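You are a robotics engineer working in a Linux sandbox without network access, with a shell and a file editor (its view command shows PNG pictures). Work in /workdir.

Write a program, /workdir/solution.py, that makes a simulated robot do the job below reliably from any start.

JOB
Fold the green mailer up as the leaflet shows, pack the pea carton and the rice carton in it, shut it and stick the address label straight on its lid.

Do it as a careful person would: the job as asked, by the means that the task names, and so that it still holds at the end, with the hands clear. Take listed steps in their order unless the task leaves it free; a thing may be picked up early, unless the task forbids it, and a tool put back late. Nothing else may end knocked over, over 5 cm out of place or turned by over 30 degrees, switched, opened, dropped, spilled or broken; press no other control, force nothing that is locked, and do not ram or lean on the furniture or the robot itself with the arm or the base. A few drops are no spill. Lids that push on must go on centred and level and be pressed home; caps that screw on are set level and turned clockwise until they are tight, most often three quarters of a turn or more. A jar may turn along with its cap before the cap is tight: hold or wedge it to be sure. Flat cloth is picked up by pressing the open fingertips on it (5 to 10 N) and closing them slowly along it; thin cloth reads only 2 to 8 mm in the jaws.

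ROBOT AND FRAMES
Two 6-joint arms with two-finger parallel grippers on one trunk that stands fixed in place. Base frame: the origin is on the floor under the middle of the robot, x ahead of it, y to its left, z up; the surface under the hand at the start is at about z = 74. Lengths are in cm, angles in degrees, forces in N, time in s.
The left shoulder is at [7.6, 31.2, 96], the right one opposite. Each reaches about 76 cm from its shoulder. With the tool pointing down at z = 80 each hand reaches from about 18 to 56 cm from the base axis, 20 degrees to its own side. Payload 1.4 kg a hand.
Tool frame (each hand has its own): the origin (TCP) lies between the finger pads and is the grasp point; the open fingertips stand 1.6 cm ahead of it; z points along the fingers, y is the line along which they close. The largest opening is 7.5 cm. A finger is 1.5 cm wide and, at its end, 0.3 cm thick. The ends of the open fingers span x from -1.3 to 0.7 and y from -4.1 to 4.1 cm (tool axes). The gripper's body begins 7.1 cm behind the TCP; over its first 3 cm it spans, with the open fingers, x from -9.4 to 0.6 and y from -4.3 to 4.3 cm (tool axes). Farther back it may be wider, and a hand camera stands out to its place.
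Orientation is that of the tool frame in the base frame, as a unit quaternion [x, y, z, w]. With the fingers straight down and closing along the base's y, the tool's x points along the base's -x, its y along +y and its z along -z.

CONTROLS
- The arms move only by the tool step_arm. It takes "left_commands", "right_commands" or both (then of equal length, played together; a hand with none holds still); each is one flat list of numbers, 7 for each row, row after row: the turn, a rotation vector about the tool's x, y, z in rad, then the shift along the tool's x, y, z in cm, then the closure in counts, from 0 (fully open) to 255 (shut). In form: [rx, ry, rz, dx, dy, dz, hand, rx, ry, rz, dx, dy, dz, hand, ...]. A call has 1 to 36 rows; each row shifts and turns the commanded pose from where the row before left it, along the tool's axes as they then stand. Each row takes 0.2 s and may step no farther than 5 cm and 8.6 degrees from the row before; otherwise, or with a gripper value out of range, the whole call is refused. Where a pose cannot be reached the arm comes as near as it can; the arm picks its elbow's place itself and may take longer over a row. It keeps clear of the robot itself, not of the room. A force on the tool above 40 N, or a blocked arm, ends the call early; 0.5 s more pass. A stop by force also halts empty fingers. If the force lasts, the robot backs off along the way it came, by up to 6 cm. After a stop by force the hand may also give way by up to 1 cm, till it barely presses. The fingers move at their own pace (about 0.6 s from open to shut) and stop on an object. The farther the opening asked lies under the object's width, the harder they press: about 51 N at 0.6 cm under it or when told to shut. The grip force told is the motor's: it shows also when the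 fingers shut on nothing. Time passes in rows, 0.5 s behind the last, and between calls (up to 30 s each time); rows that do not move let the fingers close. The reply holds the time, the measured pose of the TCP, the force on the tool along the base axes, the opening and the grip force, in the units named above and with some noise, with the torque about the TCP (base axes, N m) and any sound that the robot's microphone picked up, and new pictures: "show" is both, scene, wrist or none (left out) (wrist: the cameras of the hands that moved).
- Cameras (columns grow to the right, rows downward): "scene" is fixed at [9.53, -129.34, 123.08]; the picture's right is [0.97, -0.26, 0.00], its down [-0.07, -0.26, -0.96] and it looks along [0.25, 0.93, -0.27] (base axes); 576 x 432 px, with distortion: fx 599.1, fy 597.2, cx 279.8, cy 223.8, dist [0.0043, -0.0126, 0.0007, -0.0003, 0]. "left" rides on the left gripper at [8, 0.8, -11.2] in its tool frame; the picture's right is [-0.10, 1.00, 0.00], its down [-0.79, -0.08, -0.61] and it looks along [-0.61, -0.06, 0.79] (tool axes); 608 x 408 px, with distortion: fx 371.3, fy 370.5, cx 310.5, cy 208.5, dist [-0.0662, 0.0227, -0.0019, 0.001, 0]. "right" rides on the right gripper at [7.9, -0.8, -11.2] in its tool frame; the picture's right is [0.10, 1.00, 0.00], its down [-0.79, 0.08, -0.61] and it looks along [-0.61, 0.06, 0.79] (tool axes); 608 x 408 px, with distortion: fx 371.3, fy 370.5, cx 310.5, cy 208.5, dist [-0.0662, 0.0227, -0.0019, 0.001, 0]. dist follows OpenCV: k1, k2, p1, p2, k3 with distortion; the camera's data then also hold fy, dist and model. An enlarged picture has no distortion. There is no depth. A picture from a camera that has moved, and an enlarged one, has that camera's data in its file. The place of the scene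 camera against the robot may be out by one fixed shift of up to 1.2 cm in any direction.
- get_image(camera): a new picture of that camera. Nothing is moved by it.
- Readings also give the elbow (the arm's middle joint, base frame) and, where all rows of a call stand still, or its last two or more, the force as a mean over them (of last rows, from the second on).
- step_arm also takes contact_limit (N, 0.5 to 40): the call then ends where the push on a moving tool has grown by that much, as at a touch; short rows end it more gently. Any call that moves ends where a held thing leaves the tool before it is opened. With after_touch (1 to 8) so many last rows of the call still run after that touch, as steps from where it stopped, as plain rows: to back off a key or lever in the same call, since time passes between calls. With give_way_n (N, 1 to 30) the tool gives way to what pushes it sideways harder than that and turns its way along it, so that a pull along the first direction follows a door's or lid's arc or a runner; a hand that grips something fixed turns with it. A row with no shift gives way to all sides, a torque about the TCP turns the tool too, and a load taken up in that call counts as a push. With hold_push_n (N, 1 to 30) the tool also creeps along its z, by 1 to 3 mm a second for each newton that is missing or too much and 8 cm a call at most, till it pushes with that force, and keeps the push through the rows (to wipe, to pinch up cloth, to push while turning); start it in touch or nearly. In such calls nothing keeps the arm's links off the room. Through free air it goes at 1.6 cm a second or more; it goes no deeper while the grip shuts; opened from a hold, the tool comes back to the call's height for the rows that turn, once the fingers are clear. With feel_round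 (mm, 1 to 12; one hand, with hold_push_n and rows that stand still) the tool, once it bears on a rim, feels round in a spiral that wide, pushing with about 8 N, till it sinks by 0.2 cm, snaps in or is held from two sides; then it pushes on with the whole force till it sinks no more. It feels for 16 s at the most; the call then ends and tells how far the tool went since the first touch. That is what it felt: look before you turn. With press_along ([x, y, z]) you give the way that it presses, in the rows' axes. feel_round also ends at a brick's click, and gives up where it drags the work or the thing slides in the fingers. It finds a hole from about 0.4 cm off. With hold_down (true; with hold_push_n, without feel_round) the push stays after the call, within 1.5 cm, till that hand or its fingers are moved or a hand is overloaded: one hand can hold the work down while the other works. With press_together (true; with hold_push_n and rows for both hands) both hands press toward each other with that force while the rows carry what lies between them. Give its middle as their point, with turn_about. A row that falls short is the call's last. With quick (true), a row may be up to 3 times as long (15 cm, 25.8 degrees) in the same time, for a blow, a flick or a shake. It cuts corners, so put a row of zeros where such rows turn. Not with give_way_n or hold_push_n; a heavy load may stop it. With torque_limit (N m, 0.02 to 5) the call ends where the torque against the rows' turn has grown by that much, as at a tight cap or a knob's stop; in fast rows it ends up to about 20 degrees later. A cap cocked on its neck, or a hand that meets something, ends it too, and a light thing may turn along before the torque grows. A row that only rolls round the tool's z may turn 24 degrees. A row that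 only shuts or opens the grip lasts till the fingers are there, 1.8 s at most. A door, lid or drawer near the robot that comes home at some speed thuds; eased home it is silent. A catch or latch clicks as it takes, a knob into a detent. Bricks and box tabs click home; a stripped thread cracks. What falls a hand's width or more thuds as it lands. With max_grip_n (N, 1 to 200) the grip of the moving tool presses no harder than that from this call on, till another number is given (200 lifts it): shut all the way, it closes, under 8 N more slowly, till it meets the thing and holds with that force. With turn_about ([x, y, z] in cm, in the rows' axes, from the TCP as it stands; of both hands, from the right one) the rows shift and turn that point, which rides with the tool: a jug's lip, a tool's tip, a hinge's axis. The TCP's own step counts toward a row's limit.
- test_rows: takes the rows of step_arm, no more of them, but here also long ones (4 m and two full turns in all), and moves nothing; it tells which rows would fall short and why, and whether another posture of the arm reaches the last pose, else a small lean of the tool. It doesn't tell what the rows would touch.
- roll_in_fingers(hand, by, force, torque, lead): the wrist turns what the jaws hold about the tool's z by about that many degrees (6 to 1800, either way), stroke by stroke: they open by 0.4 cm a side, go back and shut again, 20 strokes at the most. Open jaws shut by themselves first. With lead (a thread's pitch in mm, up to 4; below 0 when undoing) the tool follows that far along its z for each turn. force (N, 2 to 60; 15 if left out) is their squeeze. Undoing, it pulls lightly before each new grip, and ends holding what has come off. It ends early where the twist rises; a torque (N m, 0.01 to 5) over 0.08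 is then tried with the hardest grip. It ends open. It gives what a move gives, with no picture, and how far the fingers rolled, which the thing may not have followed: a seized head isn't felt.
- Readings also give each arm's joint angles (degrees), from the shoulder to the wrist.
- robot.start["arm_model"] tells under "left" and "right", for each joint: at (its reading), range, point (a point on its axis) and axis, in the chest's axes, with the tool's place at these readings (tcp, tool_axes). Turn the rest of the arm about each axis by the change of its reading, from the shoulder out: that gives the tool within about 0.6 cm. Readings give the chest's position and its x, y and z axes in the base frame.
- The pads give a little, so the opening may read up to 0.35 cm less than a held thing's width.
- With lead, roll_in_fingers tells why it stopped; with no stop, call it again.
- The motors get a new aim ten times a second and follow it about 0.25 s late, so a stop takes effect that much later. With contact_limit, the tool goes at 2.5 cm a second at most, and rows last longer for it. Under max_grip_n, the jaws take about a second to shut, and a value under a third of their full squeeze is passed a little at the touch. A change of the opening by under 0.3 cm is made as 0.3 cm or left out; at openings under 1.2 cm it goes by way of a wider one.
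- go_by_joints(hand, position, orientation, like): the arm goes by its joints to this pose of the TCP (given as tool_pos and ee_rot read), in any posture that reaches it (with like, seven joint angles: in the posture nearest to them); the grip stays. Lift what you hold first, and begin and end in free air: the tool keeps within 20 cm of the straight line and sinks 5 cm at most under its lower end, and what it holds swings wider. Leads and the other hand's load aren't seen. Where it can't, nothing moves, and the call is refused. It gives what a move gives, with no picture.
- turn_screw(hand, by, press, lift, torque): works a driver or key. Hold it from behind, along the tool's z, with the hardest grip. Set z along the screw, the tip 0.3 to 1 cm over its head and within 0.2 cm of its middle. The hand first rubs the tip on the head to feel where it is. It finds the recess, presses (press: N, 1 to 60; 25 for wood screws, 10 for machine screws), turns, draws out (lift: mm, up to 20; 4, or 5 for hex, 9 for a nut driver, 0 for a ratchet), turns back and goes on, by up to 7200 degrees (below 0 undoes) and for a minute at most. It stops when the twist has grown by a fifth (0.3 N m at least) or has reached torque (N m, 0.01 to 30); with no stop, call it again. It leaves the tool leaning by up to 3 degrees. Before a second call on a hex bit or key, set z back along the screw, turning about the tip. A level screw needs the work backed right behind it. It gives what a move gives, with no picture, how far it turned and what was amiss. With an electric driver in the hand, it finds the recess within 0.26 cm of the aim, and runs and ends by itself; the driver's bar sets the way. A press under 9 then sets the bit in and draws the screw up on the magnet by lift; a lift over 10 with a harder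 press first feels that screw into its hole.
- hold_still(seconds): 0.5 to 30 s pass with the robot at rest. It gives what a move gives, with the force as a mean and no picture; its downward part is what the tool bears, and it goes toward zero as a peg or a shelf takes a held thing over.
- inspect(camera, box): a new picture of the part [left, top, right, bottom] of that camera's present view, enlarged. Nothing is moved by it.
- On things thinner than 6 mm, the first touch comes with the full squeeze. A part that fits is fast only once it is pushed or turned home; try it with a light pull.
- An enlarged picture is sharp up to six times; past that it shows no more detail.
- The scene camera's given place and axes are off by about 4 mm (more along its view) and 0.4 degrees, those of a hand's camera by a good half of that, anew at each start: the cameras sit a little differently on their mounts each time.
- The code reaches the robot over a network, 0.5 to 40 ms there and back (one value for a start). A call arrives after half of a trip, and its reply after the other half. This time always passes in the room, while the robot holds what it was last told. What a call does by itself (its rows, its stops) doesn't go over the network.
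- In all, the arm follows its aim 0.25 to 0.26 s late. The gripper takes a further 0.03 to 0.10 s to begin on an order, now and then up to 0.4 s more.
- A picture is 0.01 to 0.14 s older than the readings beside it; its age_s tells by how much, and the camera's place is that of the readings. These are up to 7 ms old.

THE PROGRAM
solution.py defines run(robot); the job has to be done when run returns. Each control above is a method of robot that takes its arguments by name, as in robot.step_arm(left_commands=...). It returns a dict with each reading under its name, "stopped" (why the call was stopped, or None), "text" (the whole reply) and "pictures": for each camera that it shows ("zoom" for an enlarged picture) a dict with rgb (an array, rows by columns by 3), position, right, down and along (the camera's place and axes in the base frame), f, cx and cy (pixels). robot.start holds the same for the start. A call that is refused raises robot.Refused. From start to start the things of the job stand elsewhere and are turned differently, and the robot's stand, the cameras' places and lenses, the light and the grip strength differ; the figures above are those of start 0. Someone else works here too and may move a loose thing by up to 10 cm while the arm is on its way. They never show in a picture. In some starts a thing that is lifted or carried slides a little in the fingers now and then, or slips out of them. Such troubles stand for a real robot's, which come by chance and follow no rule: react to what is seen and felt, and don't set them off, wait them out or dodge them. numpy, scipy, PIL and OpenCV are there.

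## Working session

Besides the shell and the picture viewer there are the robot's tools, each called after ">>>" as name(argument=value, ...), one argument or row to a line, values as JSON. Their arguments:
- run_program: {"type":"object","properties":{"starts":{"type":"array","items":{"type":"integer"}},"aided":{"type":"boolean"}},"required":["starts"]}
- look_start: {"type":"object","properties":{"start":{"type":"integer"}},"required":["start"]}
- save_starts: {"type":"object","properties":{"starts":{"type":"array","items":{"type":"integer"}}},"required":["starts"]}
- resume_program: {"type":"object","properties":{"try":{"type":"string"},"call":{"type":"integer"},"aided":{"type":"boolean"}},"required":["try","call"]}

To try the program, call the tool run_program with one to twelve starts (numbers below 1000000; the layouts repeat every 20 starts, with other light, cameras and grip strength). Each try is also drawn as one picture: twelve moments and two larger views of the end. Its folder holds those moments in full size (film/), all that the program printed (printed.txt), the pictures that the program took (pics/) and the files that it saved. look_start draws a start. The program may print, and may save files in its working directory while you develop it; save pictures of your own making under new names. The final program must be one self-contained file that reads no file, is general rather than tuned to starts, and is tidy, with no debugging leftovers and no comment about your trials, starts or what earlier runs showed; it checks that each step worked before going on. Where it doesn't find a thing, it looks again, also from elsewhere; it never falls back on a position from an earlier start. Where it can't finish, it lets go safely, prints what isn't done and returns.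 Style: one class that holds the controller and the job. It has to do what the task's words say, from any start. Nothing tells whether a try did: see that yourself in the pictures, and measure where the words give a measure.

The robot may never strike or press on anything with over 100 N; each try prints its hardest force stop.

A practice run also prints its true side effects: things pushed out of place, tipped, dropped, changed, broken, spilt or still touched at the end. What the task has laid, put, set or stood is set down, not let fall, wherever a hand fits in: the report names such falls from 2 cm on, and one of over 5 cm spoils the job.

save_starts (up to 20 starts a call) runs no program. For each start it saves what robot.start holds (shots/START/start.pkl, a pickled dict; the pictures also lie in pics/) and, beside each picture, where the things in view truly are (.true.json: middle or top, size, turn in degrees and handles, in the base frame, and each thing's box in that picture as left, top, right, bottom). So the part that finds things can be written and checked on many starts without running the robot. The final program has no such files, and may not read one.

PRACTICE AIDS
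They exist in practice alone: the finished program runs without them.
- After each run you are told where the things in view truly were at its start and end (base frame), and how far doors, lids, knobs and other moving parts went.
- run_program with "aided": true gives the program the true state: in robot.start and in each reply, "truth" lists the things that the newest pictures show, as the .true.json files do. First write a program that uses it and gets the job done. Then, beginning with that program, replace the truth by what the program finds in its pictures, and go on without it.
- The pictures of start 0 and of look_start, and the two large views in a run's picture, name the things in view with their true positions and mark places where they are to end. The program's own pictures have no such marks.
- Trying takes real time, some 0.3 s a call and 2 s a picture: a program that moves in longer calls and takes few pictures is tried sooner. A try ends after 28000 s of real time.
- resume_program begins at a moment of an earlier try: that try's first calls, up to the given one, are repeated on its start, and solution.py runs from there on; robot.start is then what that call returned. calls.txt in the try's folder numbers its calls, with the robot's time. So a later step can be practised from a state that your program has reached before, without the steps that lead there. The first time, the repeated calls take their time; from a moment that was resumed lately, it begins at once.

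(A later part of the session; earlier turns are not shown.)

View /tmp/a.jpg

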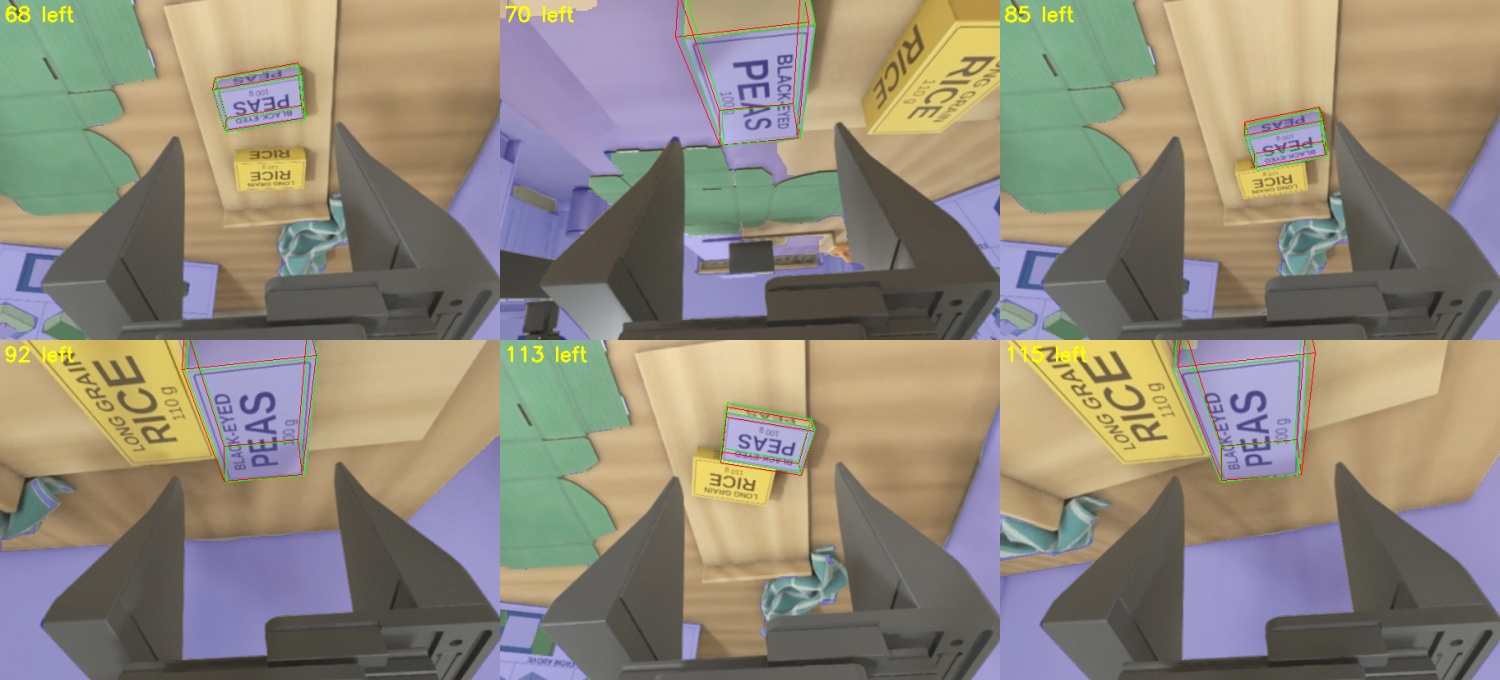

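```bash
cd /workdir; cat src/e_pack.py
```

```text
    # ------------------------------------------------------------------ packing

    def carton_grip(self, carton):
        """Set the frame under a carton, facing the way that the left hand takes it best; give the hand's axes."""
        choices = []
        for yaw in (carton['yaw'], carton['yaw'] + 180):
            self.set_frame(dict(carton, yaw=yaw), carton['z'] - CARTON[2] / 2)
            for roll in (0, 4, -4, 8, -8, 12, -12, 16, -16):
                axes = rx(roll) @ lean(30)
                misses = [self.shortfall('left', via(point, axes, tip=0)) for point in ((-1, 0, 2), (-2, 0, 10))]
                outward = max(0, carton['y'] - 12 * sind(yaw) - 52)
                choices.append((30 * misses[0][0] + 8 * misses[1][0] + abs(roll) + 2 * abs(misses[0][1][5]) + outward,
                                yaw, roll))
        _, yaw, roll = min(choices)
        self.set_frame(dict(carton, yaw=yaw), carton['z'] - CARTON[2] / 2)
        return rx(roll) @ lean(30)

    def come_over(self, kind, carton, axes, attempt):
        """Bring the hand over a carton and correct the frame by a look from close by; give whether it is there.

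        Where that look has failed twice, the one from above has to do.
        """
        self.move([via((-3, 0, 15), axes, 7.5, tip=0), via((-1.5, 0, 7), axes, 7.5, rows=4, tip=0)])
        seen = self.see_thing([self.view('left')], kind, carton) or (carton if attempt > 1 else None)
        if not seen or np.hypot(seen['x'] - carton['x'], seen['y'] - carton['y']) > 2.5:
            self.move([via((-3, 0, 15), axes, 7.5, tip=0)])
            return False
        heading = np.degrees(np.arctan2(self.axes[1, 0], self.axes[0, 0]))
        self.set_frame(dict(seen, yaw=heading + (seen['yaw'] - carton['yaw'] + 90) % 180 - 90),
                       seen['z'] - CARTON[2] / 2)
        return True

    def draw_nearer(self, kind, carton, attempt):
        """Hook the fingertips behind a carton that lies crosswise at the end of the reach, and slide it nearer.

        Gives the carton's state after that.
        """
        self.carton_grip(carton)
        elbow = self.shortfall('left', via((-1, 0, 2), lean(30), tip=0))[1][2]
        way = self.origin - self.chain['left']['points'][0]
        bearing = np.degrees(np.arctan2(way[1], way[0]))
        askew = (carton['yaw'] - bearing) % 180 - 90
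        if elbow > STRETCHED or abs(askew) > 45:
            return carton
        self.set_frame(dict(carton, yaw=bearing + askew), carton['z'] - CARTON[2] / 2)
        if self.come_over(kind, carton, lean(30), attempt):
            self.move([via((u, 0, z), lean(35), 5, rows=rows) for u, z, rows in (
                (6.2, 6, 3), (6.2, 1.3, 4), (-3.3, 1.3, 12), (-2, 1.8, 2), (-2.5, 9, 3))])
            self.found[kind] = dict(carton, **dict(zip('xy', self.origin - 8 * self.axes[:, 0])))
        return self.find(kind)

    def pick_carton(self, kind, attempt):
        """Take a carton across its width and lift it; give whether it is in the jaws."""
        carton = self.draw_nearer(kind, self.find(kind), attempt)
        axes = self.carton_grip(carton)
        if not self.come_over(kind, carton, axes, attempt):
            return False
        self.move([via((-1, 0, 5.5), axes, 7.5, tip=0), via((-1, 0, 2), axes, 7.5, rows=4, tip=0)])
        self.move([via((-1, 0, 2), axes, rows=6, tip=0)], grip=25)
        if abs(self.width() - CARTON[1]) > 0.6:
            self.move([via((-1, 0, 2), axes, 7.5, rows=4, tip=0), via((-3, 0, 15), axes, 7.5, tip=0)], grip=200)
            return False
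        self.carrying = kind
        self.move([via((-1, 0, 5), axes, rows=3, tip=0), via((-2, 0, 10.5), axes, tip=0)])
        return True

    def carton_in_hand(self, kind):
        """How far along the fingers' plane the carried carton lies from where it was taken: shift and pitch."""
        middle = self.origin + self.axes @ MIRROR @ (self.tip() + (1, 0, -0.6))
        guess = dict(x=middle[0], y=middle[1], z=middle[2] - TABLE, yaw=self.mailer['yaw'])
        state, doubt, agreeing = self.fit([self.view(camera) for camera in SLOT], kind, guess,
                                          dict(x=1, y=0.4, z=0.8, yaw=3, pitch=10, roll=5))
        if agreeing < 25 or doubt['pitch'] > 3 or doubt['x'] > 0.4:
            return np.zeros(3), 0.0
        shift = self.axes.T @ (vec(state['x'], state['y'], TABLE + state['z']) - middle)
        return np.clip(shift, -2, 2) * (1, 0, 1), np.clip(state['pitch'], -15, 15)

    def is_packed(self, kind):
        """Whether the carton's top shows inside the mailer."""
        patch = np.array([[(u, v, 3.1) for u in np.arange(-3, 3.1)] for v in np.arange(-8, 8.1, 0.5)])
        for hand in HANDS:
            view = self.view(hand)
            coloured = self.sample(self.colours(view, kind)[1], self.project(view, patch @ self.axes.T + self.origin))
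            if (coloured > 0).sum() > 30:
                return True
        return False

    def pack(self, kind, v, attempt):
        self.use('left')
        self.loose = {}
        if attempt and self.is_packed(kind):
            return True
        self.move([via((-3, -26, 19), lean(10, 0, 30), 7.5)], [ASIDE])
        if self.pick_carton(kind, attempt):
            self.set_frame(self.mailer)
            self.move([via((-2.5, -16, 11.5), lean(30), force=(0, 0, 1), tip=0),
                       via((-1.2, v, 10.5), lean(30), rows=3, force=(0, 0, 1), tip=0)])
            if abs(self.width() - CARTON[1]) < 0.6:
                shift, pitch = self.carton_in_hand(kind)
                axes, offset = lean(30 + pitch), ry(-pitch) @ (vec(-1, 0, 0.6) - shift)

                def over(u, z, width=0.0, rows=3, force=0.0):
                    return via(vec(u, v, z) + offset, axes, width, rows=rows, force=(0, 0, force), tip=0)

                self.move([over(0, 7.7, force=1), over(0, 2.6, rows=5, force=1), over(0.4, 1.7, force=-2),
                           over(0.4, 1.7, rows=2, force=-2)])
                self.carrying = None
                self.move([over(0.4, 1.8, 6.5, 4), over(-0.5, 8.5, 6.5)], grip=200)
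        self.carrying = None
        self.move(self.rise(self.work, 17, width=7.5), grip=200)
        self.look()
        return self.is_packed(kind)

    # ------------------------------------------------------------------ shutting

    @staticmethod
    def on_lid(opening, along, ahead, v):
        """A point so far along the lid and so far before its inside, with the lid open by an angle."""
        return vec(6.15 - along * cosd(opening) - ahead * sind(opening), v,
                   5.5 + along * sind(opening) - ahead * cosd(opening))

    def opening(self):
        """How far the lid is open. It stands upright unless it is plainly seen to lean forward."""
        return 90 - self.mailer.get('lid', 0) * (self.mailer.get('lid', 0) > 5)

    def use_nearer_hand(self):
        self.use('right' if self.mailer['y'] < -4 else 'left')

    def crease_wings(self, attempt):
        """Pinch both wings of the upright lid and turn them forward."""
        def wing(angle, width=0.0, back=0.0, rows=2, down=0.0):
            axes = rz(-angle) @ lean(0, 48, 90)
            point = self.on_lid(90, 7, 2 * sind(angle), -9.3 - 2 * cosd(angle)) - back * axes[:, 2]
            return via(point, axes, width, rows=rows, force=(0, 0, -down))

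        wings = [hand + ' wing' for hand in HANDS]
        self.loose = {'lid': (-10, 20), **dict.fromkeys(wings, (0, 80))}
        start = max(0.0, min(self.mailer.get(name, 0) for name in wings))
        self.both([wing(start, 5, 9), wing(start, 5, 4), wing(start, 5, rows=3), wing(start, rows=4), wing(start)])
        self.both([wing(angle, down=2) for angle in np.linspace(start, 70, 5)[1:]])
        for first, second in (HANDS, HANDS[::-1]):
            self.move(**{first: [wing(85, down=2), wing(102, down=2), wing(102, down=2, rows=10), wing(85), wing(68)],
                         second: [wing(68, down=2)]})
        self.both([wing(60), wing(60, 4, rows=3), wing(60, 4, 6)])
        self.look(**dict.fromkeys(wings, 54))
        return all(self.mailer[name] > 30 for name in wings)

    def hold_carton(self, work):
        """The other hand holds the packed box down by a carton while the working hand starts on its way."""
        self.move(work, [via((-5, -15, 16), HOLDING), via((-3, -6.2, 13), HOLDING)])
        self.press(self.other, (-2, -3.4, 3.1), HOLDING, 14, 5)

    def see_wings(self):
        """Measure the wings from straight ahead of the lid, where they show against the table."""
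        ahead = via((-4, -2, 23), lean(25), 7.5)
        self.move([via((-5, -12, 23), lean(20, 0, 20), 7.5), ahead, dict(ahead, rows=3)], [ASIDE])
        creases = {'lid': (-20, 40), 'left wing': (40, 110), 'right wing': (40, 110)}
        self.see_mailer([self.view(self.work)], creases, 3, 6)
        self.move([via((-5, -15, 21), lean(15, 5, 50), 7.5)])

    def fold_wing(self, hand, attempt):
        """Squeeze a wing nearly flat against the lid, so that it springs back to square."""
        self.use(hand)
        self.loose = {}

        def wing(angle, gap, force=0.0, radius=(2.6, 2.0, 3.0)[attempt % 3], out=0.0, rows=3):
            ahead = radius * sind(angle) - 0.15 * cosd(angle)
            point = self.on_lid(opening, 7.2, ahead, -9.3 - radius * cosd(angle) - 0.15 * sind(angle) - out)
            return via(point, lean(90 - opening, 60, 90), ahead + 0.15 + gap, 1, rows, (0, force * sind(angle), 0))

        opening = self.opening()
        self.hold_carton([via((0, -24, 17), lean(5, 45, 90), 4)])
        self.move([wing(48, 1.3, out=8, rows=2), wing(48, 1.6, out=1.7, rows=2), wing(55, 1.6, rows=2),
                   wing(75, 1.5, 3.5), wing(95, 1.3, 6.5), wing(115, 0.8, 7), wing(135, 0.3, 7, 2.9),
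                   wing(150, 0, 6, 3.2), wing(160, 0, 6, 3.2)], grip=20)
        squeezed = 0.7 < self.width() < 2.4
        self.wait(2)
        # The fingertip leaves close to the crease, since its pad would drag the wing open again by the edge.
        self.move([wing(150, 0.1, 2, 2.8), wing(130, 0.4, 1, 2.4), wing(110, 0.8, 0, 2.2), wing(92, 1.5, 0, 2.2),
                   wing(90, 1.9, 0, 2.2, 2.5, 2), wing(90, 1.9, 0, 2.2, 6, 2)], grip=200)
        self.move(other=self.rise(self.other))
        self.look(**{hand + ' wing': 90 if squeezed else 55})
        self.see_wings()
        return self.mailer[hand + ' wing'] > 83

    def crease_flap(self, attempt):
        """Pinch the tuck flap from the side and fold it forward, leaning the lid back meanwhile."""
        self.use_nearer_hand()
        self.loose = {'flap': (0, 80), 'lid': (-20, 20)}

        def flap(angle, opening=90.0, width=0.0, out=0.0, rows=2, inward=0.0, back=0.0):
            point = self.on_lid(opening, 12 + 2.8 * cosd(angle), 2.8 * sind(angle), -6.2 - out)
            force = inward * vec(cosd(opening), 0, -sind(opening)) + back * vec(sind(opening), 0, cosd(opening))
            return via(point, ry(opening - angle - 90) @ lean(0, 50, 90), width, rows=rows, force=force)

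        start, rest = max(0.0, self.mailer.get('flap', 0)), self.opening()
        self.hold_carton([via((2, -22, 21), lean(0, 45, 90), 5)])
        self.move([flap(start, rest, 5, 10), flap(start, rest, 5, 4), flap(start, rest, 5, rows=3),
                   flap(start, rows=4), flap(start)])
        pinched = self.width() > 0.1
        if pinched:
            self.move([flap(start + part * (108 - start), 90 + 30 * part, inward=2, back=5 * min(1, 0.3 + 2 * part))
                       for part in np.linspace(0.15, 1, 6)])
            self.wait(3)
            self.move([flap(88, 108, back=1.5), flap(68, 94), flap(54, 86)])
            start = 54
        self.move([flap(start, 88, 3, rows=4), flap(start, 88, 3, 6)])
        self.move(other=self.rise(self.other))
        self.look(flap=start)
        return pinched and self.mailer['flap'] > 25

    def hold_side(self, work):
        """The other hand holds the box down by a side wall, clear of the lid; give the way on which it leaves."""
        holding = lean(0, 58)
        way = [via((-5, -16, 16), holding), via((-5, -12.5, 9), holding)]
        self.move(work, way)
        self.press(self.other, (-5, -9.2, LID_TOP), holding, 10, 2)
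        return [via((-5, -9.2, LID_TOP + 0.3), holding, rows=3)] + way[::-1]

    def pull_box(self):
        """Slide a packed box back into reach, by the carton with which that also turns it straight."""
        x = max(40.5, self.edge + 7.5)
        self.use('right' if self.mailer['yaw'] < 0 else 'left')
        self.hold_carton([ASIDE])
        end = self.tip(self.other) + self.local(self.other, self.origin + (x - self.mailer['x'], 0, 0))
        self.move(other=[via(end, HOLDING, rows=12, force=(-6, 0, -10))])
        self.move(other=self.rise(self.other))
        self.look(x=x)

    def lift_lid(self):
        """Hook a lid that has sprung half open under its flap and lean it far back."""
        self.use_nearer_hand()
        start = max(90 - self.mailer['lid'], 25)

        def under(opening, ahead=3.5):
            forward = np.interp(opening, (40, 110), (68, 50))
            return via(self.on_lid(opening, 12, ahead, 0), lean(forward, 40, 90), rows=2)

        self.loose = {'lid': (-20, 90), 'flap': (0, 100)}
        leaving = self.hold_side([via((-10, -14, 19), lean(35, 40, 90))])
        self.move([via(self.on_lid(start, 12, 4, 0) + (-8, -4, 2), lean(55, 55, 90)), under(start, 4)]
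                  + [under(opening) for opening in np.linspace(start, 125, 7)[1:]])
        self.wait(5)
        self.move([under(opening) for opening in (105, 85, 65, 50)]
                  + [via(self.on_lid(50, 12, 4, 0) + (-7, -7, 1), lean(55, 55, 90)),
                     via((-10, -18, 19), lean(25, 30, 90))])
        self.move(other=leaving)
        self.look(lid=0, flap=50)

    def carry_lid(self):
        """Astride the lid's ridge, bend the flap under and carry the lid down; give the opening that is left.

        Each step starts from where the fingers have got to, so that the ridge keeps its depth in the jaws.
        """
        def astride(opening, angle, inward=0.0, closing=0.0, wider=0.0, above=0.0):
            forward, ahead = np.clip(56 - opening, 0, 36), 3.1 * sind(angle) - 0.15 * cosd(angle)
            point = self.on_lid(opening, 12 + 3.1 * cosd(angle) + 0.15 * sind(angle) + above, ahead, -2)
            force = inward * vec(cosd(opening), 0, -sind(opening)) - closing * vec(sind(opening), 0, cosd(opening))
            return via(point, lean(forward, 36, 90), (ahead + 0.15) / sind(opening + forward) + wider, 1, 3, force)

        def measured():
            """The lid's opening and the flap's angle, as the two fingertips give them."""
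            place, axes = self.pose(self.work)
            front, rear = sorted((self.local(self.work, place + axes @ vec(0, side * self.width() / 2, 1.6))
                                  - self.on_lid(0, 0, 0, 0) for side in (1, -1)), key=lambda tip: tip[0])
            opening = np.degrees(np.arctan2(rear[2], -rear[0])) - 1
            ahead, _, along = ry(90 - opening) @ front * (-1, 1, 1)
            return opening, np.degrees(np.arctan2(ahead, along - 12)) - 3

        def from_hinge():
            """How far the front fingertip is from the lid's hinge, and the opening that goes with its place."""
            u, _, z = self.tip() - self.on_lid(0, 0, 0, 0)
            return np.hypot(u, z), np.degrees(np.arctan2(z, -u)) + 15

        start = max(self.opening(), 45)
        leaving = self.hold_side([via((0, -14, 25), lean(5, 40, 90), 5)])
        for _ in range(3):
            firm = self.flap_firmness
            self.move([astride(start, 55, wider=2.4, above=3.5), astride(start, 55, wider=2.4),
                       astride(start, 75, 3 * firm, wider=1.7), astride(start, 92, 5 * firm, wider=1.2),
                       astride(start - 2, 104, 6 * firm, wider=0.9)])
            for inward in firm * vec(7.5, 9, 11):
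                radius, opening = from_hinge()
                if radius > 11.85:
                    self.move([astride(opening, 110, inward, -0.27 * inward, wider=0.3)])
            if from_hinge()[0] > 10.3:
                break
            # The finger has slid past the flap's edge, and the flap needs less of a push from now on.
            self.flap_firmness = max(0.6 * firm, 0.36)
            self.move(self.rise(self.work, 21, 3.5, self.width() + 0.8))
        else:
            return start
        (opening, angle), inward = measured(), 5.5 * firm
        # A hinge that was folded before gives way by itself and needs no push at first.
        closing = np.interp(start - opening, (2, 12), (2, -1))
        for step in range(14):
            before, goal = opening, min(108 + 4 * step, 116)
            self.move([astride(max(opening - 11, 13), goal, inward, closing)])
            opening, angle = measured()
            wedged = self.reading[self.work + '_grasp_force'] > 1.3
            if opening < 16.5 or start > 80 and step and 45 < opening < 60 and not wedged:
                break
            closing = np.clip(closing + 0.2 * (min(9, before - 14) - before + opening),
                              np.interp(opening, (40, 60), (1, -1.5)), 5.5)
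            inward = np.clip(inward + 0.12 * (goal - angle), 0, np.interp(opening, (20, 60), (3.5, 7)))
            if opening < 47:
                # From here on the box is not held, and a harder push would slide it away.
                inward = min(inward, (1.8 + closing * sind(opening)) / cosd(opening))
                if leaving:
                    self.move([astride(opening, goal, inward, closing)], leaving)
                    leaving = []
        return opening

    def shut_lid(self, attempt):
        """Tuck the lid in with one hand and press it home with the other."""
        if (14 if self.mailer['flap'] < 35 else 36) <= self.mailer['lid'] < 66:
            self.lift_lid()
        if attempt and self.mailer['lid'] < 14:
            unfolded = self.mailer['flap'] < 35
            if self.mailer['x'] > 43.5:
                self.pull_box()
            self.see_wings()
            for hand in HANDS:
                if self.mailer[hand + ' wing'] < 83:
                    self.fold_wing(hand, attempt)
            if not unfolded:
                self.mailer['flap'] = 52
            if unfolded or self.flap_firmness == 1:
                self.crease_flap(attempt)
        self.use_nearer_hand()
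        self.loose = {'lid': (0, 90), 'flap': (0, 100)}
        pressing = lean(5, 36, 90)
        tucked = self.mailer['lid'] >= 66 or self.carry_lid() < 21
        if tucked:
            self.move(other=[via((-2, -13, 15), pressing), via((-2.5, -6.3, 11), pressing),
                             via((-2.5, -6.3, 7.5), pressing, rows=4, force=(0, 0, -2))])
        self.move(self.rise(self.work, 12 if tucked else 22, 3.5, self.width() + 0.8) + [ASIDE])
        for _ in range(3 * bool(tucked)):
            # The push is eased first, so that a flap that stands on the cartons springs forward to the front wall.
            self.move(other=[via((-2.5, -6.3, z), pressing, rows=rows, force=(0, 0, -force))
                             for z, rows, force in ((8.6, 3, 0), (8.6, 3, 0), (LID_TOP, 7, 15), (LID_TOP, 4, 15))])
            if self.tip(self.other)[2] < 6.1:
                break
        self.move(other=self.rise(self.other))
        self.look(lid=90 if tucked else 30, flap=90 if tucked else 70)
        return self.mailer['lid'] > 80

    # ------------------------------------------------------------------ label

    def label_grip(self, v):
        """How the hand gets under the label's loose end without meeting its own arm: its lean and where it dips."""
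        choices = []
        dips = [(inward, (-5.3, v)) for inward in (27, 18, 9, 0)] + [(inward, BESIDE) for inward in (27, 36, 45)]
        for forward in (45, 40, 35, 30):
            for inward, dip in dips:
                axes = lean(forward, inward, -90)
                way = [via(vec(*point) - (0.7, 0, 0), axes, 4, -1) for point in ((*dip, 8), (*dip, -2), (-2, v, -2))]
                way += [via((-1.7, v, 1), turn(TWIST_AXIS, -17) @ axes), via((-2.7, v, 8), axes)]
                misses = [self.shortfall('right', point)[0] for point in way]
                cost = 10 * np.max(np.multiply(misses, (0.3, 1, 0, 1, 0.3))) - 0.15 * forward + 0.5 * (dip == BESIDE)
                choices.append((cost + np.interp(inward, (0, 27, 45), (1.35, 0, 2.5)), (forward, inward, dip), way))
        choices.sort(key=lambda choice: choice[0])
        for _, grip, way in choices:
            if self.is_free('right', way):
                return grip
        raise RuntimeError('the label is too near to the arm')

    def peel_label(self, attempt):
        """Pinch the label's loose end and twist it off the feeder.

        Gives the pinch's v, the hand's forward and inward lean and the label's origin in the tool, or None.
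        """
        v, label = (-2.2, -3.3)[attempt % 2], self.find('label')
        self.set_frame(label, label['z'])
        forward, inward, dip = self.label_grip(v)
        axes, back = lean(forward, inward, -90), vec(-sind(forward), 0, cosd(forward))
        low = -1.4 * cosd(forward) / sind(forward)
        width = min((1.4 - low) / sind(forward), 7.5)
        self.move([via((*dip, 8), axes, width, -1), via((*dip, 2), axes, width, -1, 4)])
        seen = self.see_thing([self.view('right')], 'label', label) or (label if attempt > 1 else None)
        if not seen or np.hypot(seen['x'] - label['x'], seen['y'] - label['y']) > 2:
            self.move([via((*dip, 10), axes, width, -1)])
            return None
        self.set_frame(seen, seen['z'])
        self.move([via((*dip, low), axes, width, -1, 2), via((-1.95, v, low), axes, width, -1, 3),
                   via((-1.75, v, 1), axes, width - 1, -1, 4), via(1.4 * back + (0, v, 0), axes, 0.6, rows=5),
                   via(1.2 * back + (0, v, 0), axes, 0.6, rows=2, force=-back)])
        point = self.tip()
        self.move([via(point, axes, 0.6, rows=2), via(point, axes, rows=7)])
        point, (tcp, tool) = self.tip(), self.pose('right')
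        for twist in (-11, -17, -24, 19):
            self.move([via(point + (0, 0, 0.3), turn(TWIST_AXIS, twist) @ axes, rows=5) for _ in range(2)]
                      + [via(point + (0, 0, 1.8), axes, rows=rows) for rows in (5, 2)])
            if self.tip()[2] - point[2] > 1.2:
                self.move([via(point + (-1, 0, 8), axes)])
                return v, forward, inward, tool.T @ (self.origin - tcp)
            self.move([via(point, axes, rows=3)])
        self.move([via(point, axes, 2, rows=4), via(point + 4 * back, axes, 2, rows=3), via((*dip, 10), axes, 2)])
        return None

    def label_in_hand(self, origin):
        """The state of the carried label, or None if it isn't there."""
        views, (tcp, tool) = [self.view('left'), self.view('scene')], self.pose('right')
        x, y, z = tcp + tool @ origin - (0, 0, TABLE)
        guesses = [dict(x=x, y=y, z=z, yaw=self.mailer['yaw'] - 4, pitch=pitch, roll=-7 * (pitch > 0), bend=35 - pitch)
                   for pitch in range(-50, 61, 10)]
        guesses.sort(key=lambda guess: self.cover(views, 'label', guess) @ (-1, 1))
        free = dict(x=0.5, y=0.7, z=0.5, yaw=4, pitch=10, roll=4, bend=10)
        state = max((self.fit(views, 'label', guess, free) for guess in guesses[:3]), key=lambda fitted: fitted[2])[0]
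        return state if self.cover(views[:1], 'label', state)[0] > 20 else None

    def stick_label(self, attempt):
        """Lay the label on the lid, far edge first, and press it on with the other hand."""
        self.use('right')
        self.loose = {'lid': (60, 90)}
        self.move([via((-3, -26, 19), lean(10, 0, 20), 7.5)], [ASIDE])
        self.peeled = self.peeled or self.peel_label(attempt)
        self.set_frame(self.mailer)
        if not self.peeled:
            return False
        v, forward, inward, origin = self.peeled
        hinge = vec(-1.4, -2, LID_TOP)
        # A hand that leans far to the side is kept steeper, so that its wrist clears the feeder.
        flattest = max(forward + 13 - max(inward - 27, 0), 38)
        forward = min(range(flattest, 35, -5), key=lambda angle: -0.05 * angle + sum(
            self.shortfall('right', via(hinge + (-1, v, z), lean(angle, inward, -90)))[0] for z in (0.5, 8)))
        axes, back = lean(forward, inward, -90), vec(-sind(forward), 0, cosd(forward))
        self.move([via(hinge + (-1, -12, 11), lean(min(forward, 45), inward, -90)),
                   via(hinge + (-1, v, 8), axes, rows=6)], [via((1, -12, 25), lean(0, 27, 85), 7.5)])
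        label = self.label_in_hand(origin)
        if label is None:
            self.peeled = None
            self.move([via(hinge + (-1, -14, 12), lean(30, inward, -90))], [ASIDE])
            return False
        straighten = rx(-np.clip(label['roll'], -8, 8)) @ rz(self.mailer['yaw'] + 0.5 - label['yaw'])
        grip = straighten @ (self.tip() - self.local('right', vec(label['x'], label['y'], TABLE + label['z'])))
        axes = straighten @ axes

        def laid(angle, above=0.0, force=0.0):
            point = hinge + grip + vec(6.15 * (1 - cosd(angle)), 0, 6.15 * sind(angle) + above)
            return via(point, axes, rows=3, force=(0, 0, -force))

        def dab(u, v, axes):
            return [via((u, v, LID_TOP + up), axes, rows=rows, force=(0, 0, -force)) for up, rows, force in (
                (2, 1, 0), (0, 2, 0), (0, 3, 8), (0, 2, 8), (0, 2, 0), (2, 1, 0))]

        pitch, pressing = max(label['pitch'], 0), lean(0, 42, 90)
        self.move([laid(pitch, 1.5)] + [laid(angle, 0.1) for angle in np.linspace(pitch, 0, 4)] + [laid(0, force=1)],
                  [via((3, -8, 15), pressing)])
        self.move(other=[via((1.8, 2, 12.5), pressing)]
                  + [point for spot in ((1.8, 2), (3.4, 2), (0.6, -1.4)) for point in dab(*spot, pressing)])
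        self.press(self.other, (0.8, 2, LID_TOP), pressing, 10, 2)
        point = self.tip()
        self.move([via(point, axes, 1, rows=4), via(point + 4.5 * back, axes, 1, rows=5),
                   via((-10, -12, 15), lean(40, inward, -90), 1), via((-6, -24, 18), lean(15, 16, 0), 7.5), ASIDE])
        self.move(other=self.rise(self.other, 8))
        for spots in (((3.2, -1.4), (3.2, 5.4), (0.2, 5.4)), ((-3, 5.4), (-3, 2), (-3, -1.4))):
            self.move(other=[point for spot in spots for point in dab(*spot, lean(8, 25, 90))])
        self.move(other=self.rise(self.other))
        self.look()
        x, y, _ = self.origin + self.axes @ hinge
        stuck = self.see_thing([self.view(hand) for hand in HANDS], 'label',
                               dict(x=x, y=y, z=LID_TOP, yaw=self.mailer['yaw']))
        if stuck and abs(stuck['yaw'] - self.mailer['yaw']) > 10:
            print('The label is stuck on, but not straight.')
        return stuck is not None

    # ------------------------------------------------------------------ the job

    def steps(self):
        """What isn't done if the step fails, the step with its arguments, and how often it is tried."""
        return [('the blank does not lie ready', self.place_blank, (), 5),
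                ('the front wall is not raised', self.raise_front, (), 3),
                ('the front wall does not stand', self.fold_front, (), 3),
                ('the back wall does not stand', self.fold_back, (), 3),
                ('the right ears are not folded in', self.fold_ears, ('right',), 3),
                ('the left ears are not folded in', self.fold_ears, ('left',), 3),
                ('the left side is not locked', self.fold_side, ('left',), 5),
                ('the right side is not locked', self.fold_side, ('right',), 5),
                ('the pea carton is not packed', self.pack, ('pea', 3.9), 5),
                ('the rice carton is not packed', self.pack, ('rice', -3.9), 5),
                ('the lid wings are not creased', self.crease_wings, (), 3),
                ('the right lid wing is not folded', self.fold_wing, ('right',), 3),
                ('the left lid wing is not folded', self.fold_wing, ('left',), 3),
                ('the tuck flap is not folded', self.crease_flap, (), 3),
                ('the lid is not shut', self.shut_lid, (), 6),
                ('the label is not stuck on', self.stick_label, (), 4)]

    def succeeds(self, step, arguments, attempt):
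        """Try a step once; after a stop, get clear and see where the mailer is."""
        try:
            return step(*arguments, attempt)
        except (RuntimeError, self.robot.Refused):
            self.retreat()
            self.look()
            return False

    def run(self):
        undone = 'the things of the job are not found'
        try:
            self.survey()
            for undone, step, arguments, tries in self.steps():
                if not any(self.succeeds(step, arguments, attempt) for attempt in range(tries)):
                    raise RuntimeError('the step failed each time')
        except (RuntimeError, ValueError, self.robot.Refused) as reason:
            self.retreat()
            print(f'Not finished: {undone} ({reason}); the steps after that are not done.')
```

```bash
cd /workdir; cat src/b_ctrl.py; cat tools/x_far.py; cat src/z_run.py
```

```text
    # ------------------------------------------------------------------ kinematics

    def read_chain(self, hand):
        model, chest = self.robot.start['arm_model'][hand], vec(*self.robot.start['chest position'])
        axes = np.array(model['axis'], float)[JOINTS]
        return dict(at=np.radians(model['at'])[JOINTS], range=np.radians(model['range'])[JOINTS],
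                    points=np.array(model['point'])[JOINTS] + chest, tcp=chest + model['tcp'],
                    axes=axes / np.linalg.norm(axes, axis=1)[:, None],
                    tool=Rotation.from_matrix(np.array(model['tool_axes']).T).as_matrix())

    def forward(self, hand, joints):
        """The tool's place and axes, and a point and the axis of each joint."""
        chain = self.chain[hand]
        turned, shift, points, axes = np.eye(3), np.zeros(3), [], []
        for point, axis, angle in zip(chain['points'], chain['axes'], np.degrees(joints - chain['at'])):
            points.append(turned @ point + shift)
            axes.append(turned @ axis)
            step = turn(axis, angle)
            shift = shift + turned @ (point - step @ point)
            turned = turned @ step
        return turned @ chain['tcp'] + shift, turned @ chain['tool'], np.array(points), np.array(axes)

    def inverse(self, hand, place, tool, joints, lead=0.0):
        """Joints that come nearest to a pose, and how far short they fall in cm and in degrees."""
        limits = self.chain[hand]['range'] + (self.zeros(hand) - lead)[:, None]
        low = limits[:, 0] + np.radians([3, 3, 26, 2.5, 3, 3])
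        high = limits[:, 1] - np.radians([3, 3, 3, 2.5, 3, 3])
        joints, place = np.clip(joints, low, high), place - self.shift(hand)
        for _ in range(30):
            at, axes, points, joint_axes = self.forward(hand, joints)
            error = np.r_[place - at, 6 * rotvec(tool @ axes.T)]
            jacobian = np.vstack([np.cross(joint_axes, at - points).T, 6 * joint_axes.T])
            damping = (0.2 + 12 * min(np.linalg.norm(error), 1)) * np.eye(6)
            for _ in range(2):
                step = np.linalg.solve(jacobian.T @ jacobian + damping, jacobian.T @ error)
                blocked = ((joints <= low) & (step < 0)) | ((joints >= high) & (step > 0))
                if not blocked.any():
                    break
                jacobian[:, blocked] = 0
            size = np.abs(step).max()
            joints = np.clip(joints + step * 0.3 / max(size, 0.3), low, high)
            if size < 2e-3:
                break
        return joints, np.linalg.norm(error[:3]), np.degrees(np.linalg.norm(error[3:]) / 6)

    def shortfall(self, hand, waypoint):
        """How badly the arm misses a waypoint, and the joints that it would take."""
        goal = self.in_base(hand, waypoint)
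        way = goal['place'] - self.chain[hand]['points'][0]
        joints = np.r_[np.arctan2(way[1], way[0]) * self.chain[hand]['axes'][0][2], HOME[1:]]
        for _ in range(4):
            joints, cm, degrees = self.inverse(hand, goal['place'], goal['axes'], joints)
        return cm + degrees / 3, joints

    def zeros(self, hand):
        return np.radians(self.calibration[SLOT[hand]:SLOT[hand] + 6])

    def shift(self, hand):
        """What has to be added to the tool's place that the true joints give."""
        drift = self.forward(hand, HOME + self.zeros(hand))[0] - self.forward(hand, HOME)[0]
        return self.calibration[SLOT[hand] + 12:SLOT[hand] + 15] - drift

    def slopes(self, hand, joints):
        """How the tool shifts, in cm, and turns for a degree at each joint."""
        tcp, _, points, axes = self.forward(hand, joints + self.zeros(hand))
        return np.vstack([np.radians(np.cross(axes, tcp - points)).T, axes.T])

    def read_joints(self, hand):
        return np.radians(self.reading[hand + '_joint angles'])[JOINTS]

    def read_pose(self, hand):
        return vec(*self.reading[hand + '_tool_pos']), Rotation.from_quat(self.reading[hand + '_ee_rot']).as_matrix()

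    def pose(self, hand):
        """Where the tool truly is: its reading, corrected by the calibration."""
        place, axes = self.read_pose(hand)
        read = self.forward(hand, self.read_joints(hand))
        true = self.forward(hand, self.read_joints(hand) + self.zeros(hand))
        return place + true[0] - read[0] + self.shift(hand), true[1] @ read[1].T @ axes

    # ------------------------------------------------------------------ motion

    def set_frame(self, thing, z=0.0):
        self.origin, self.axes = vec(thing['x'], thing['y'], TABLE + z), rz(thing['yaw'])

    def use(self, hand):
        self.work, self.other = hand, HANDS[hand == 'left']

    def in_base(self, hand, waypoint):
        if 'place' in waypoint:
            return waypoint
        side = MIRROR if hand == 'left' else np.eye(3)
        axes, offset = self.axes @ side @ waypoint['axes'] @ side, side @ waypoint['offset']
        return dict(waypoint, axes=axes, offset=offset, force=self.axes @ side @ waypoint['force'],
                    place=self.origin + self.axes @ side @ waypoint['point'] - axes @ offset)

    def local(self, hand, point):
        """A point of the base frame in the terms of this hand's waypoints."""
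        return (MIRROR if hand == 'left' else np.eye(3)) @ self.axes.T @ (point - self.origin)

    def tip(self, hand=None):
        """Where the point of the hand is that its last waypoint was given for."""
        hand = hand or self.work
        place, axes = self.pose(hand)
        return self.local(hand, place + axes @ self.aim[hand]['offset'])

    def width(self, hand=None):
        return self.reading[(hand or self.work) + '_width']

    def restart(self, hand, sent=None):
        """Plan on from where the hand stands."""
        place, axes = self.pose(hand)
        before = self.aim.get(hand, dict(width=self.width(hand), offset=vec(0, 0, 1.6)))
        self.aim[hand] = dict(before, place=place, axes=axes, force=np.zeros(3), rows=1)
        self.sent[hand] = sent or self.read_pose(hand)
        self.joints[hand] = self.last[hand] = self.read_joints(hand) + self.zeros(hand)
        self.lead[hand], self.friction[hand] = np.zeros(6), np.zeros(6)
        self.unsure.add(hand)

    def command(self, hand, goal):
        """The pose to ask for so that the soft arm comes to the goal and pushes with its force."""
        joints = self.inverse(hand, goal['place'], goal['axes'], self.joints[hand], self.lead[hand])[0]
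        place, axes, points, joint_axes = self.forward(hand, joints)
        levers = np.cross(joint_axes, place + axes @ goal['offset'] - points)
        spring = levers @ goal['force'] / 100 / STIFFNESS
        spring /= max(1, np.linalg.norm(spring @ levers) / 8.5, np.linalg.norm(spring @ joint_axes) / 0.26)
        self.friction[hand] = np.clip(self.friction[hand] + (joints + spring - self.last[hand]) / 0.007, -1, 1)
        self.joints[hand], self.last[hand] = joints, joints + spring
        self.lead[hand] = spring + self.friction[hand] * FRICTION + SAG
        return self.forward(hand, joints + self.lead[hand] - self.zeros(hand))[:2]

    def plan(self, ways):
        """Rows for each hand, and the waypoint that each row leads to."""
        rows, leads_to = {hand: [] for hand in ways}, []
        for index in range(max(len(way) for way in ways.values())):
            count, legs = 1, {}
            for hand, way in ways.items():
                start, end = self.aim[hand], way[min(index, len(way) - 1)]
                twist = np.degrees(rotvec(start['axes'].T @ end['axes']))
                legs[hand], self.aim[hand] = (start, end, twist), end
                shift = end['place'] - start['place']
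                lands = (end['place'] + end['axes'] @ end['offset'])[2] < TABLE + 1.3
                count = int(np.ceil(max(count, end['rows'] if index < len(way) else 1, np.linalg.norm(twist) / 7,
                                        np.linalg.norm(shift) / 3, -shift[2] * lands / 0.7,
                                        np.linalg.norm(end['force'] - start['force']) / 5)))
            for part in np.arange(1, count + 1) / count:
                steps, before = {}, dict(self.last)
                for hand, (start, end, twist) in legs.items():
                    goal = {key: start[key] + part * (end[key] - start[key])
                            for key in ('place', 'width', 'offset', 'force')}
                    place, axes = self.command(hand, dict(goal, axes=start['axes'] @ spin(part * twist)))
                    steps[hand] = (place - self.sent[hand][0], rotvec(self.sent[hand][1].T @ axes),
                                   round(255 * (1 - np.clip(goal['width'], 0, 7.5) / 7.5)))
                split = 1
                for hand, (shift, twist, _) in steps.items():
                    turned = abs(self.last[hand] - before[hand]) / PACE[int(legs[hand][1]['rows'] > 1)]
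                    needed = max(np.linalg.norm(shift) / 4.8, np.linalg.norm(twist) / 0.145, *turned)
                    split = max(split, 1 + int(needed))
                leads_to += [index] * split
                for hand, (shift, twist, closure) in steps.items():
                    for _ in range(split):
                        place, axes = self.sent[hand]
                        rows[hand].append([*twist / split, *axes.T @ shift / split, closure])
                        self.sent[hand] = place + shift / split, axes @ spin(np.degrees(twist / split))
        return rows, leads_to

    def move(self, work=(), other=(), grip=None, resumed=0, **named):
        """Take the hands through their waypoints together.

        After a jolt a hand that holds the work presses again, a little less, and the move goes on more
        slowly. Raises RuntimeError where that doesn't help.
        """
        named = {**named, **{hand: way for hand, way in ((self.work, work), (self.other, other)) if way}}
        ways = {hand: [self.in_base(hand, point) for point in way] for hand, way in named.items()}
        rows, leads_to = self.plan(ways)
        for first in range(0, len(leads_to), 36):
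            order = {hand + '_commands': np.ravel(rows[hand][first:first + 36]).tolist() for hand in ways}
            self.reading = self.robot.step_arm(show='none', **order, **({'max_grip_n': grip} if grip else {}))
            self.heard += self.reading['text']
            stopped = self.reading['stopped']
            short = re.search(r'out of reach.*?row (\d+)', self.reading['text'])
            if not stopped and not short:
                continue
            holding = {hand: self.aim[hand] for hand in HANDS if hand not in ways}
            row = short if not stopped else re.search(r'row (\d+)', stopped)
            row = min(first + (int(row.group(1)) - 1 if row else 0), len(leads_to) - 1)
            for hand in ways:
                self.restart(hand)
                self.aim[hand]['width'] = 7.5 * (1 - rows[hand][row][6] / 255)
            for hand in holding if stopped else ():
                self.restart(hand)
            if resumed > 2 or stopped and ('blocked' in stopped or 'left the tool' in stopped and self.carrying):
                raise RuntimeError(stopped or 'a pose is out of reach')
            for hand, aim in holding.items():
                if stopped and aim['force'].any():
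                    self.move(resumed=resumed + 1, **{hand: [dict(aim, rows=5, force=0.85 * aim['force'])]})
            index = leads_to[row] + (not stopped)
            if index <= leads_to[-1]:
                rest = {hand: way[min(index, len(way) - 1):] for hand, way in ways.items()}
                self.move(grip=grip, resumed=resumed + 1,
                          **{hand: [dict(way[0], rows=way[0]['rows'] + 2)] + way[1:] for hand, way in rest.items()})
            return

    def is_free(self, hand, way):
        """Whether the robot finds that the arm can pass the waypoints without meeting itself."""
        rows, (place, axes) = [], self.sent[hand]
        for point in way:
            goal, tool = self.forward(hand, self.shortfall(hand, point)[1] - self.zeros(hand))[:2]
            rows += [*rotvec(axes.T @ tool), *axes.T @ (goal - place), 0]
            place, axes = goal, tool
        return 'would meet' not in self.robot.test_rows(**{hand + '_commands': [float(x) for x in rows]})['text']

    def both(self, way):
        self.move(left=way, right=way)

    def wait(self, seconds):
        self.reading = self.robot.hold_still(seconds=seconds)

    def go_freely(self, hand, place, axes, joints):
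        """Let the robot find its own way through free air to a pose, in a posture like the given one."""
        try:
            self.reading = self.robot.go_by_joints(
                hand=hand, position=place.tolist(), orientation=Rotation.from_matrix(axes).as_quat().tolist(),
                like=np.insert(np.degrees(joints), 2, 0).tolist())
        except self.robot.Refused:
            return
        if self.reading['stopped']:
            self.restart(hand)
        else:
            self.restart(hand, (place, axes))
            self.unsure.discard(hand)

    def resync(self):
        """In free air, give each hand whose commanded pose is in doubt an absolute one."""
        for hand in sorted(self.unsure):
            place, axes = self.read_pose(hand)
            self.go_freely(hand, place + vec(0, 0, 0.5), axes, self.read_joints(hand))

    def rise(self, hand, height=14.0, back=0.0, width=None):
        """Waypoints that take the push off a hand, draw it back along its fingers and lift it."""
        place, axes = self.pose(hand)
        here = dict(self.aim[hand], place=place, axes=axes, force=np.zeros(3), rows=3)
        here['width'] = here['width'] if width is None else width
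        place = place - back * axes[:, 2] + vec(0, 0, 1.5)
        high = vec(place[0], place[1], max(place[2], TABLE + height))
        return [here, dict(here, place=place, rows=2), dict(here, place=high, rows=1)]

    def park(self):
        """Take both hands up beside the mailer, from where their cameras see it."""
        x, y, yaw = (self.mailer[key] for key in ('x', 'y', 'yaw'))
        self.set_frame(dict(x=np.clip(x, 36, 44), y=np.clip(y, -12, 12), yaw=np.clip(yaw, -8, 8)))
        self.both([PARK])
        self.unsure.update(hand for hand in HANDS if np.linalg.norm(self.pose(hand)[0] - self.aim[hand]['place']) > 0.5)
        self.resync()
        self.set_frame(self.mailer)

    def retreat(self):
        """Let go of whatever is pinched and get clear of the work."""
        self.carrying = None
        for attempt in range(3):
            try:
                self.move(grip=200, **{hand: self.rise(hand, 19, 4, min(7.5, self.width(hand) + 1.5))
                                       for hand in HANDS})
                self.park()
                return
            except (RuntimeError, self.robot.Refused):
                for hand, side in zip(HANDS, (1, -1)):
                    self.restart(hand)
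                    if attempt and self.pose(hand)[0][2] > TABLE + 14:
                        self.go_freely(hand, vec(32, side * 30, TABLE + 24), lean(), HOME)

    def press(self, hand, point, axes, force, above=9.0):
        """Come down on a point with shut fingers and keep pushing on it."""
        point = vec(*point)
        self.move(**{hand: [via(point + (0, 0, above), axes), via(point + (0, 0, 2), axes)]})
        self.move(**{hand: [via(point, axes, rows=3), via(point, axes, rows=5, force=(0, 0, -force))]})

class Far(Dev):
    def steps(s):
        a = super().steps(); return [a[0], a[8], a[9]]
def run(robot):
    j = Far(robot); j.TRIES = 3; j.TRACE = {'pack'}
    j.run(); j.log('END', j.reading['clock'])
def run(robot):
    MailerJob(robot).run()
```

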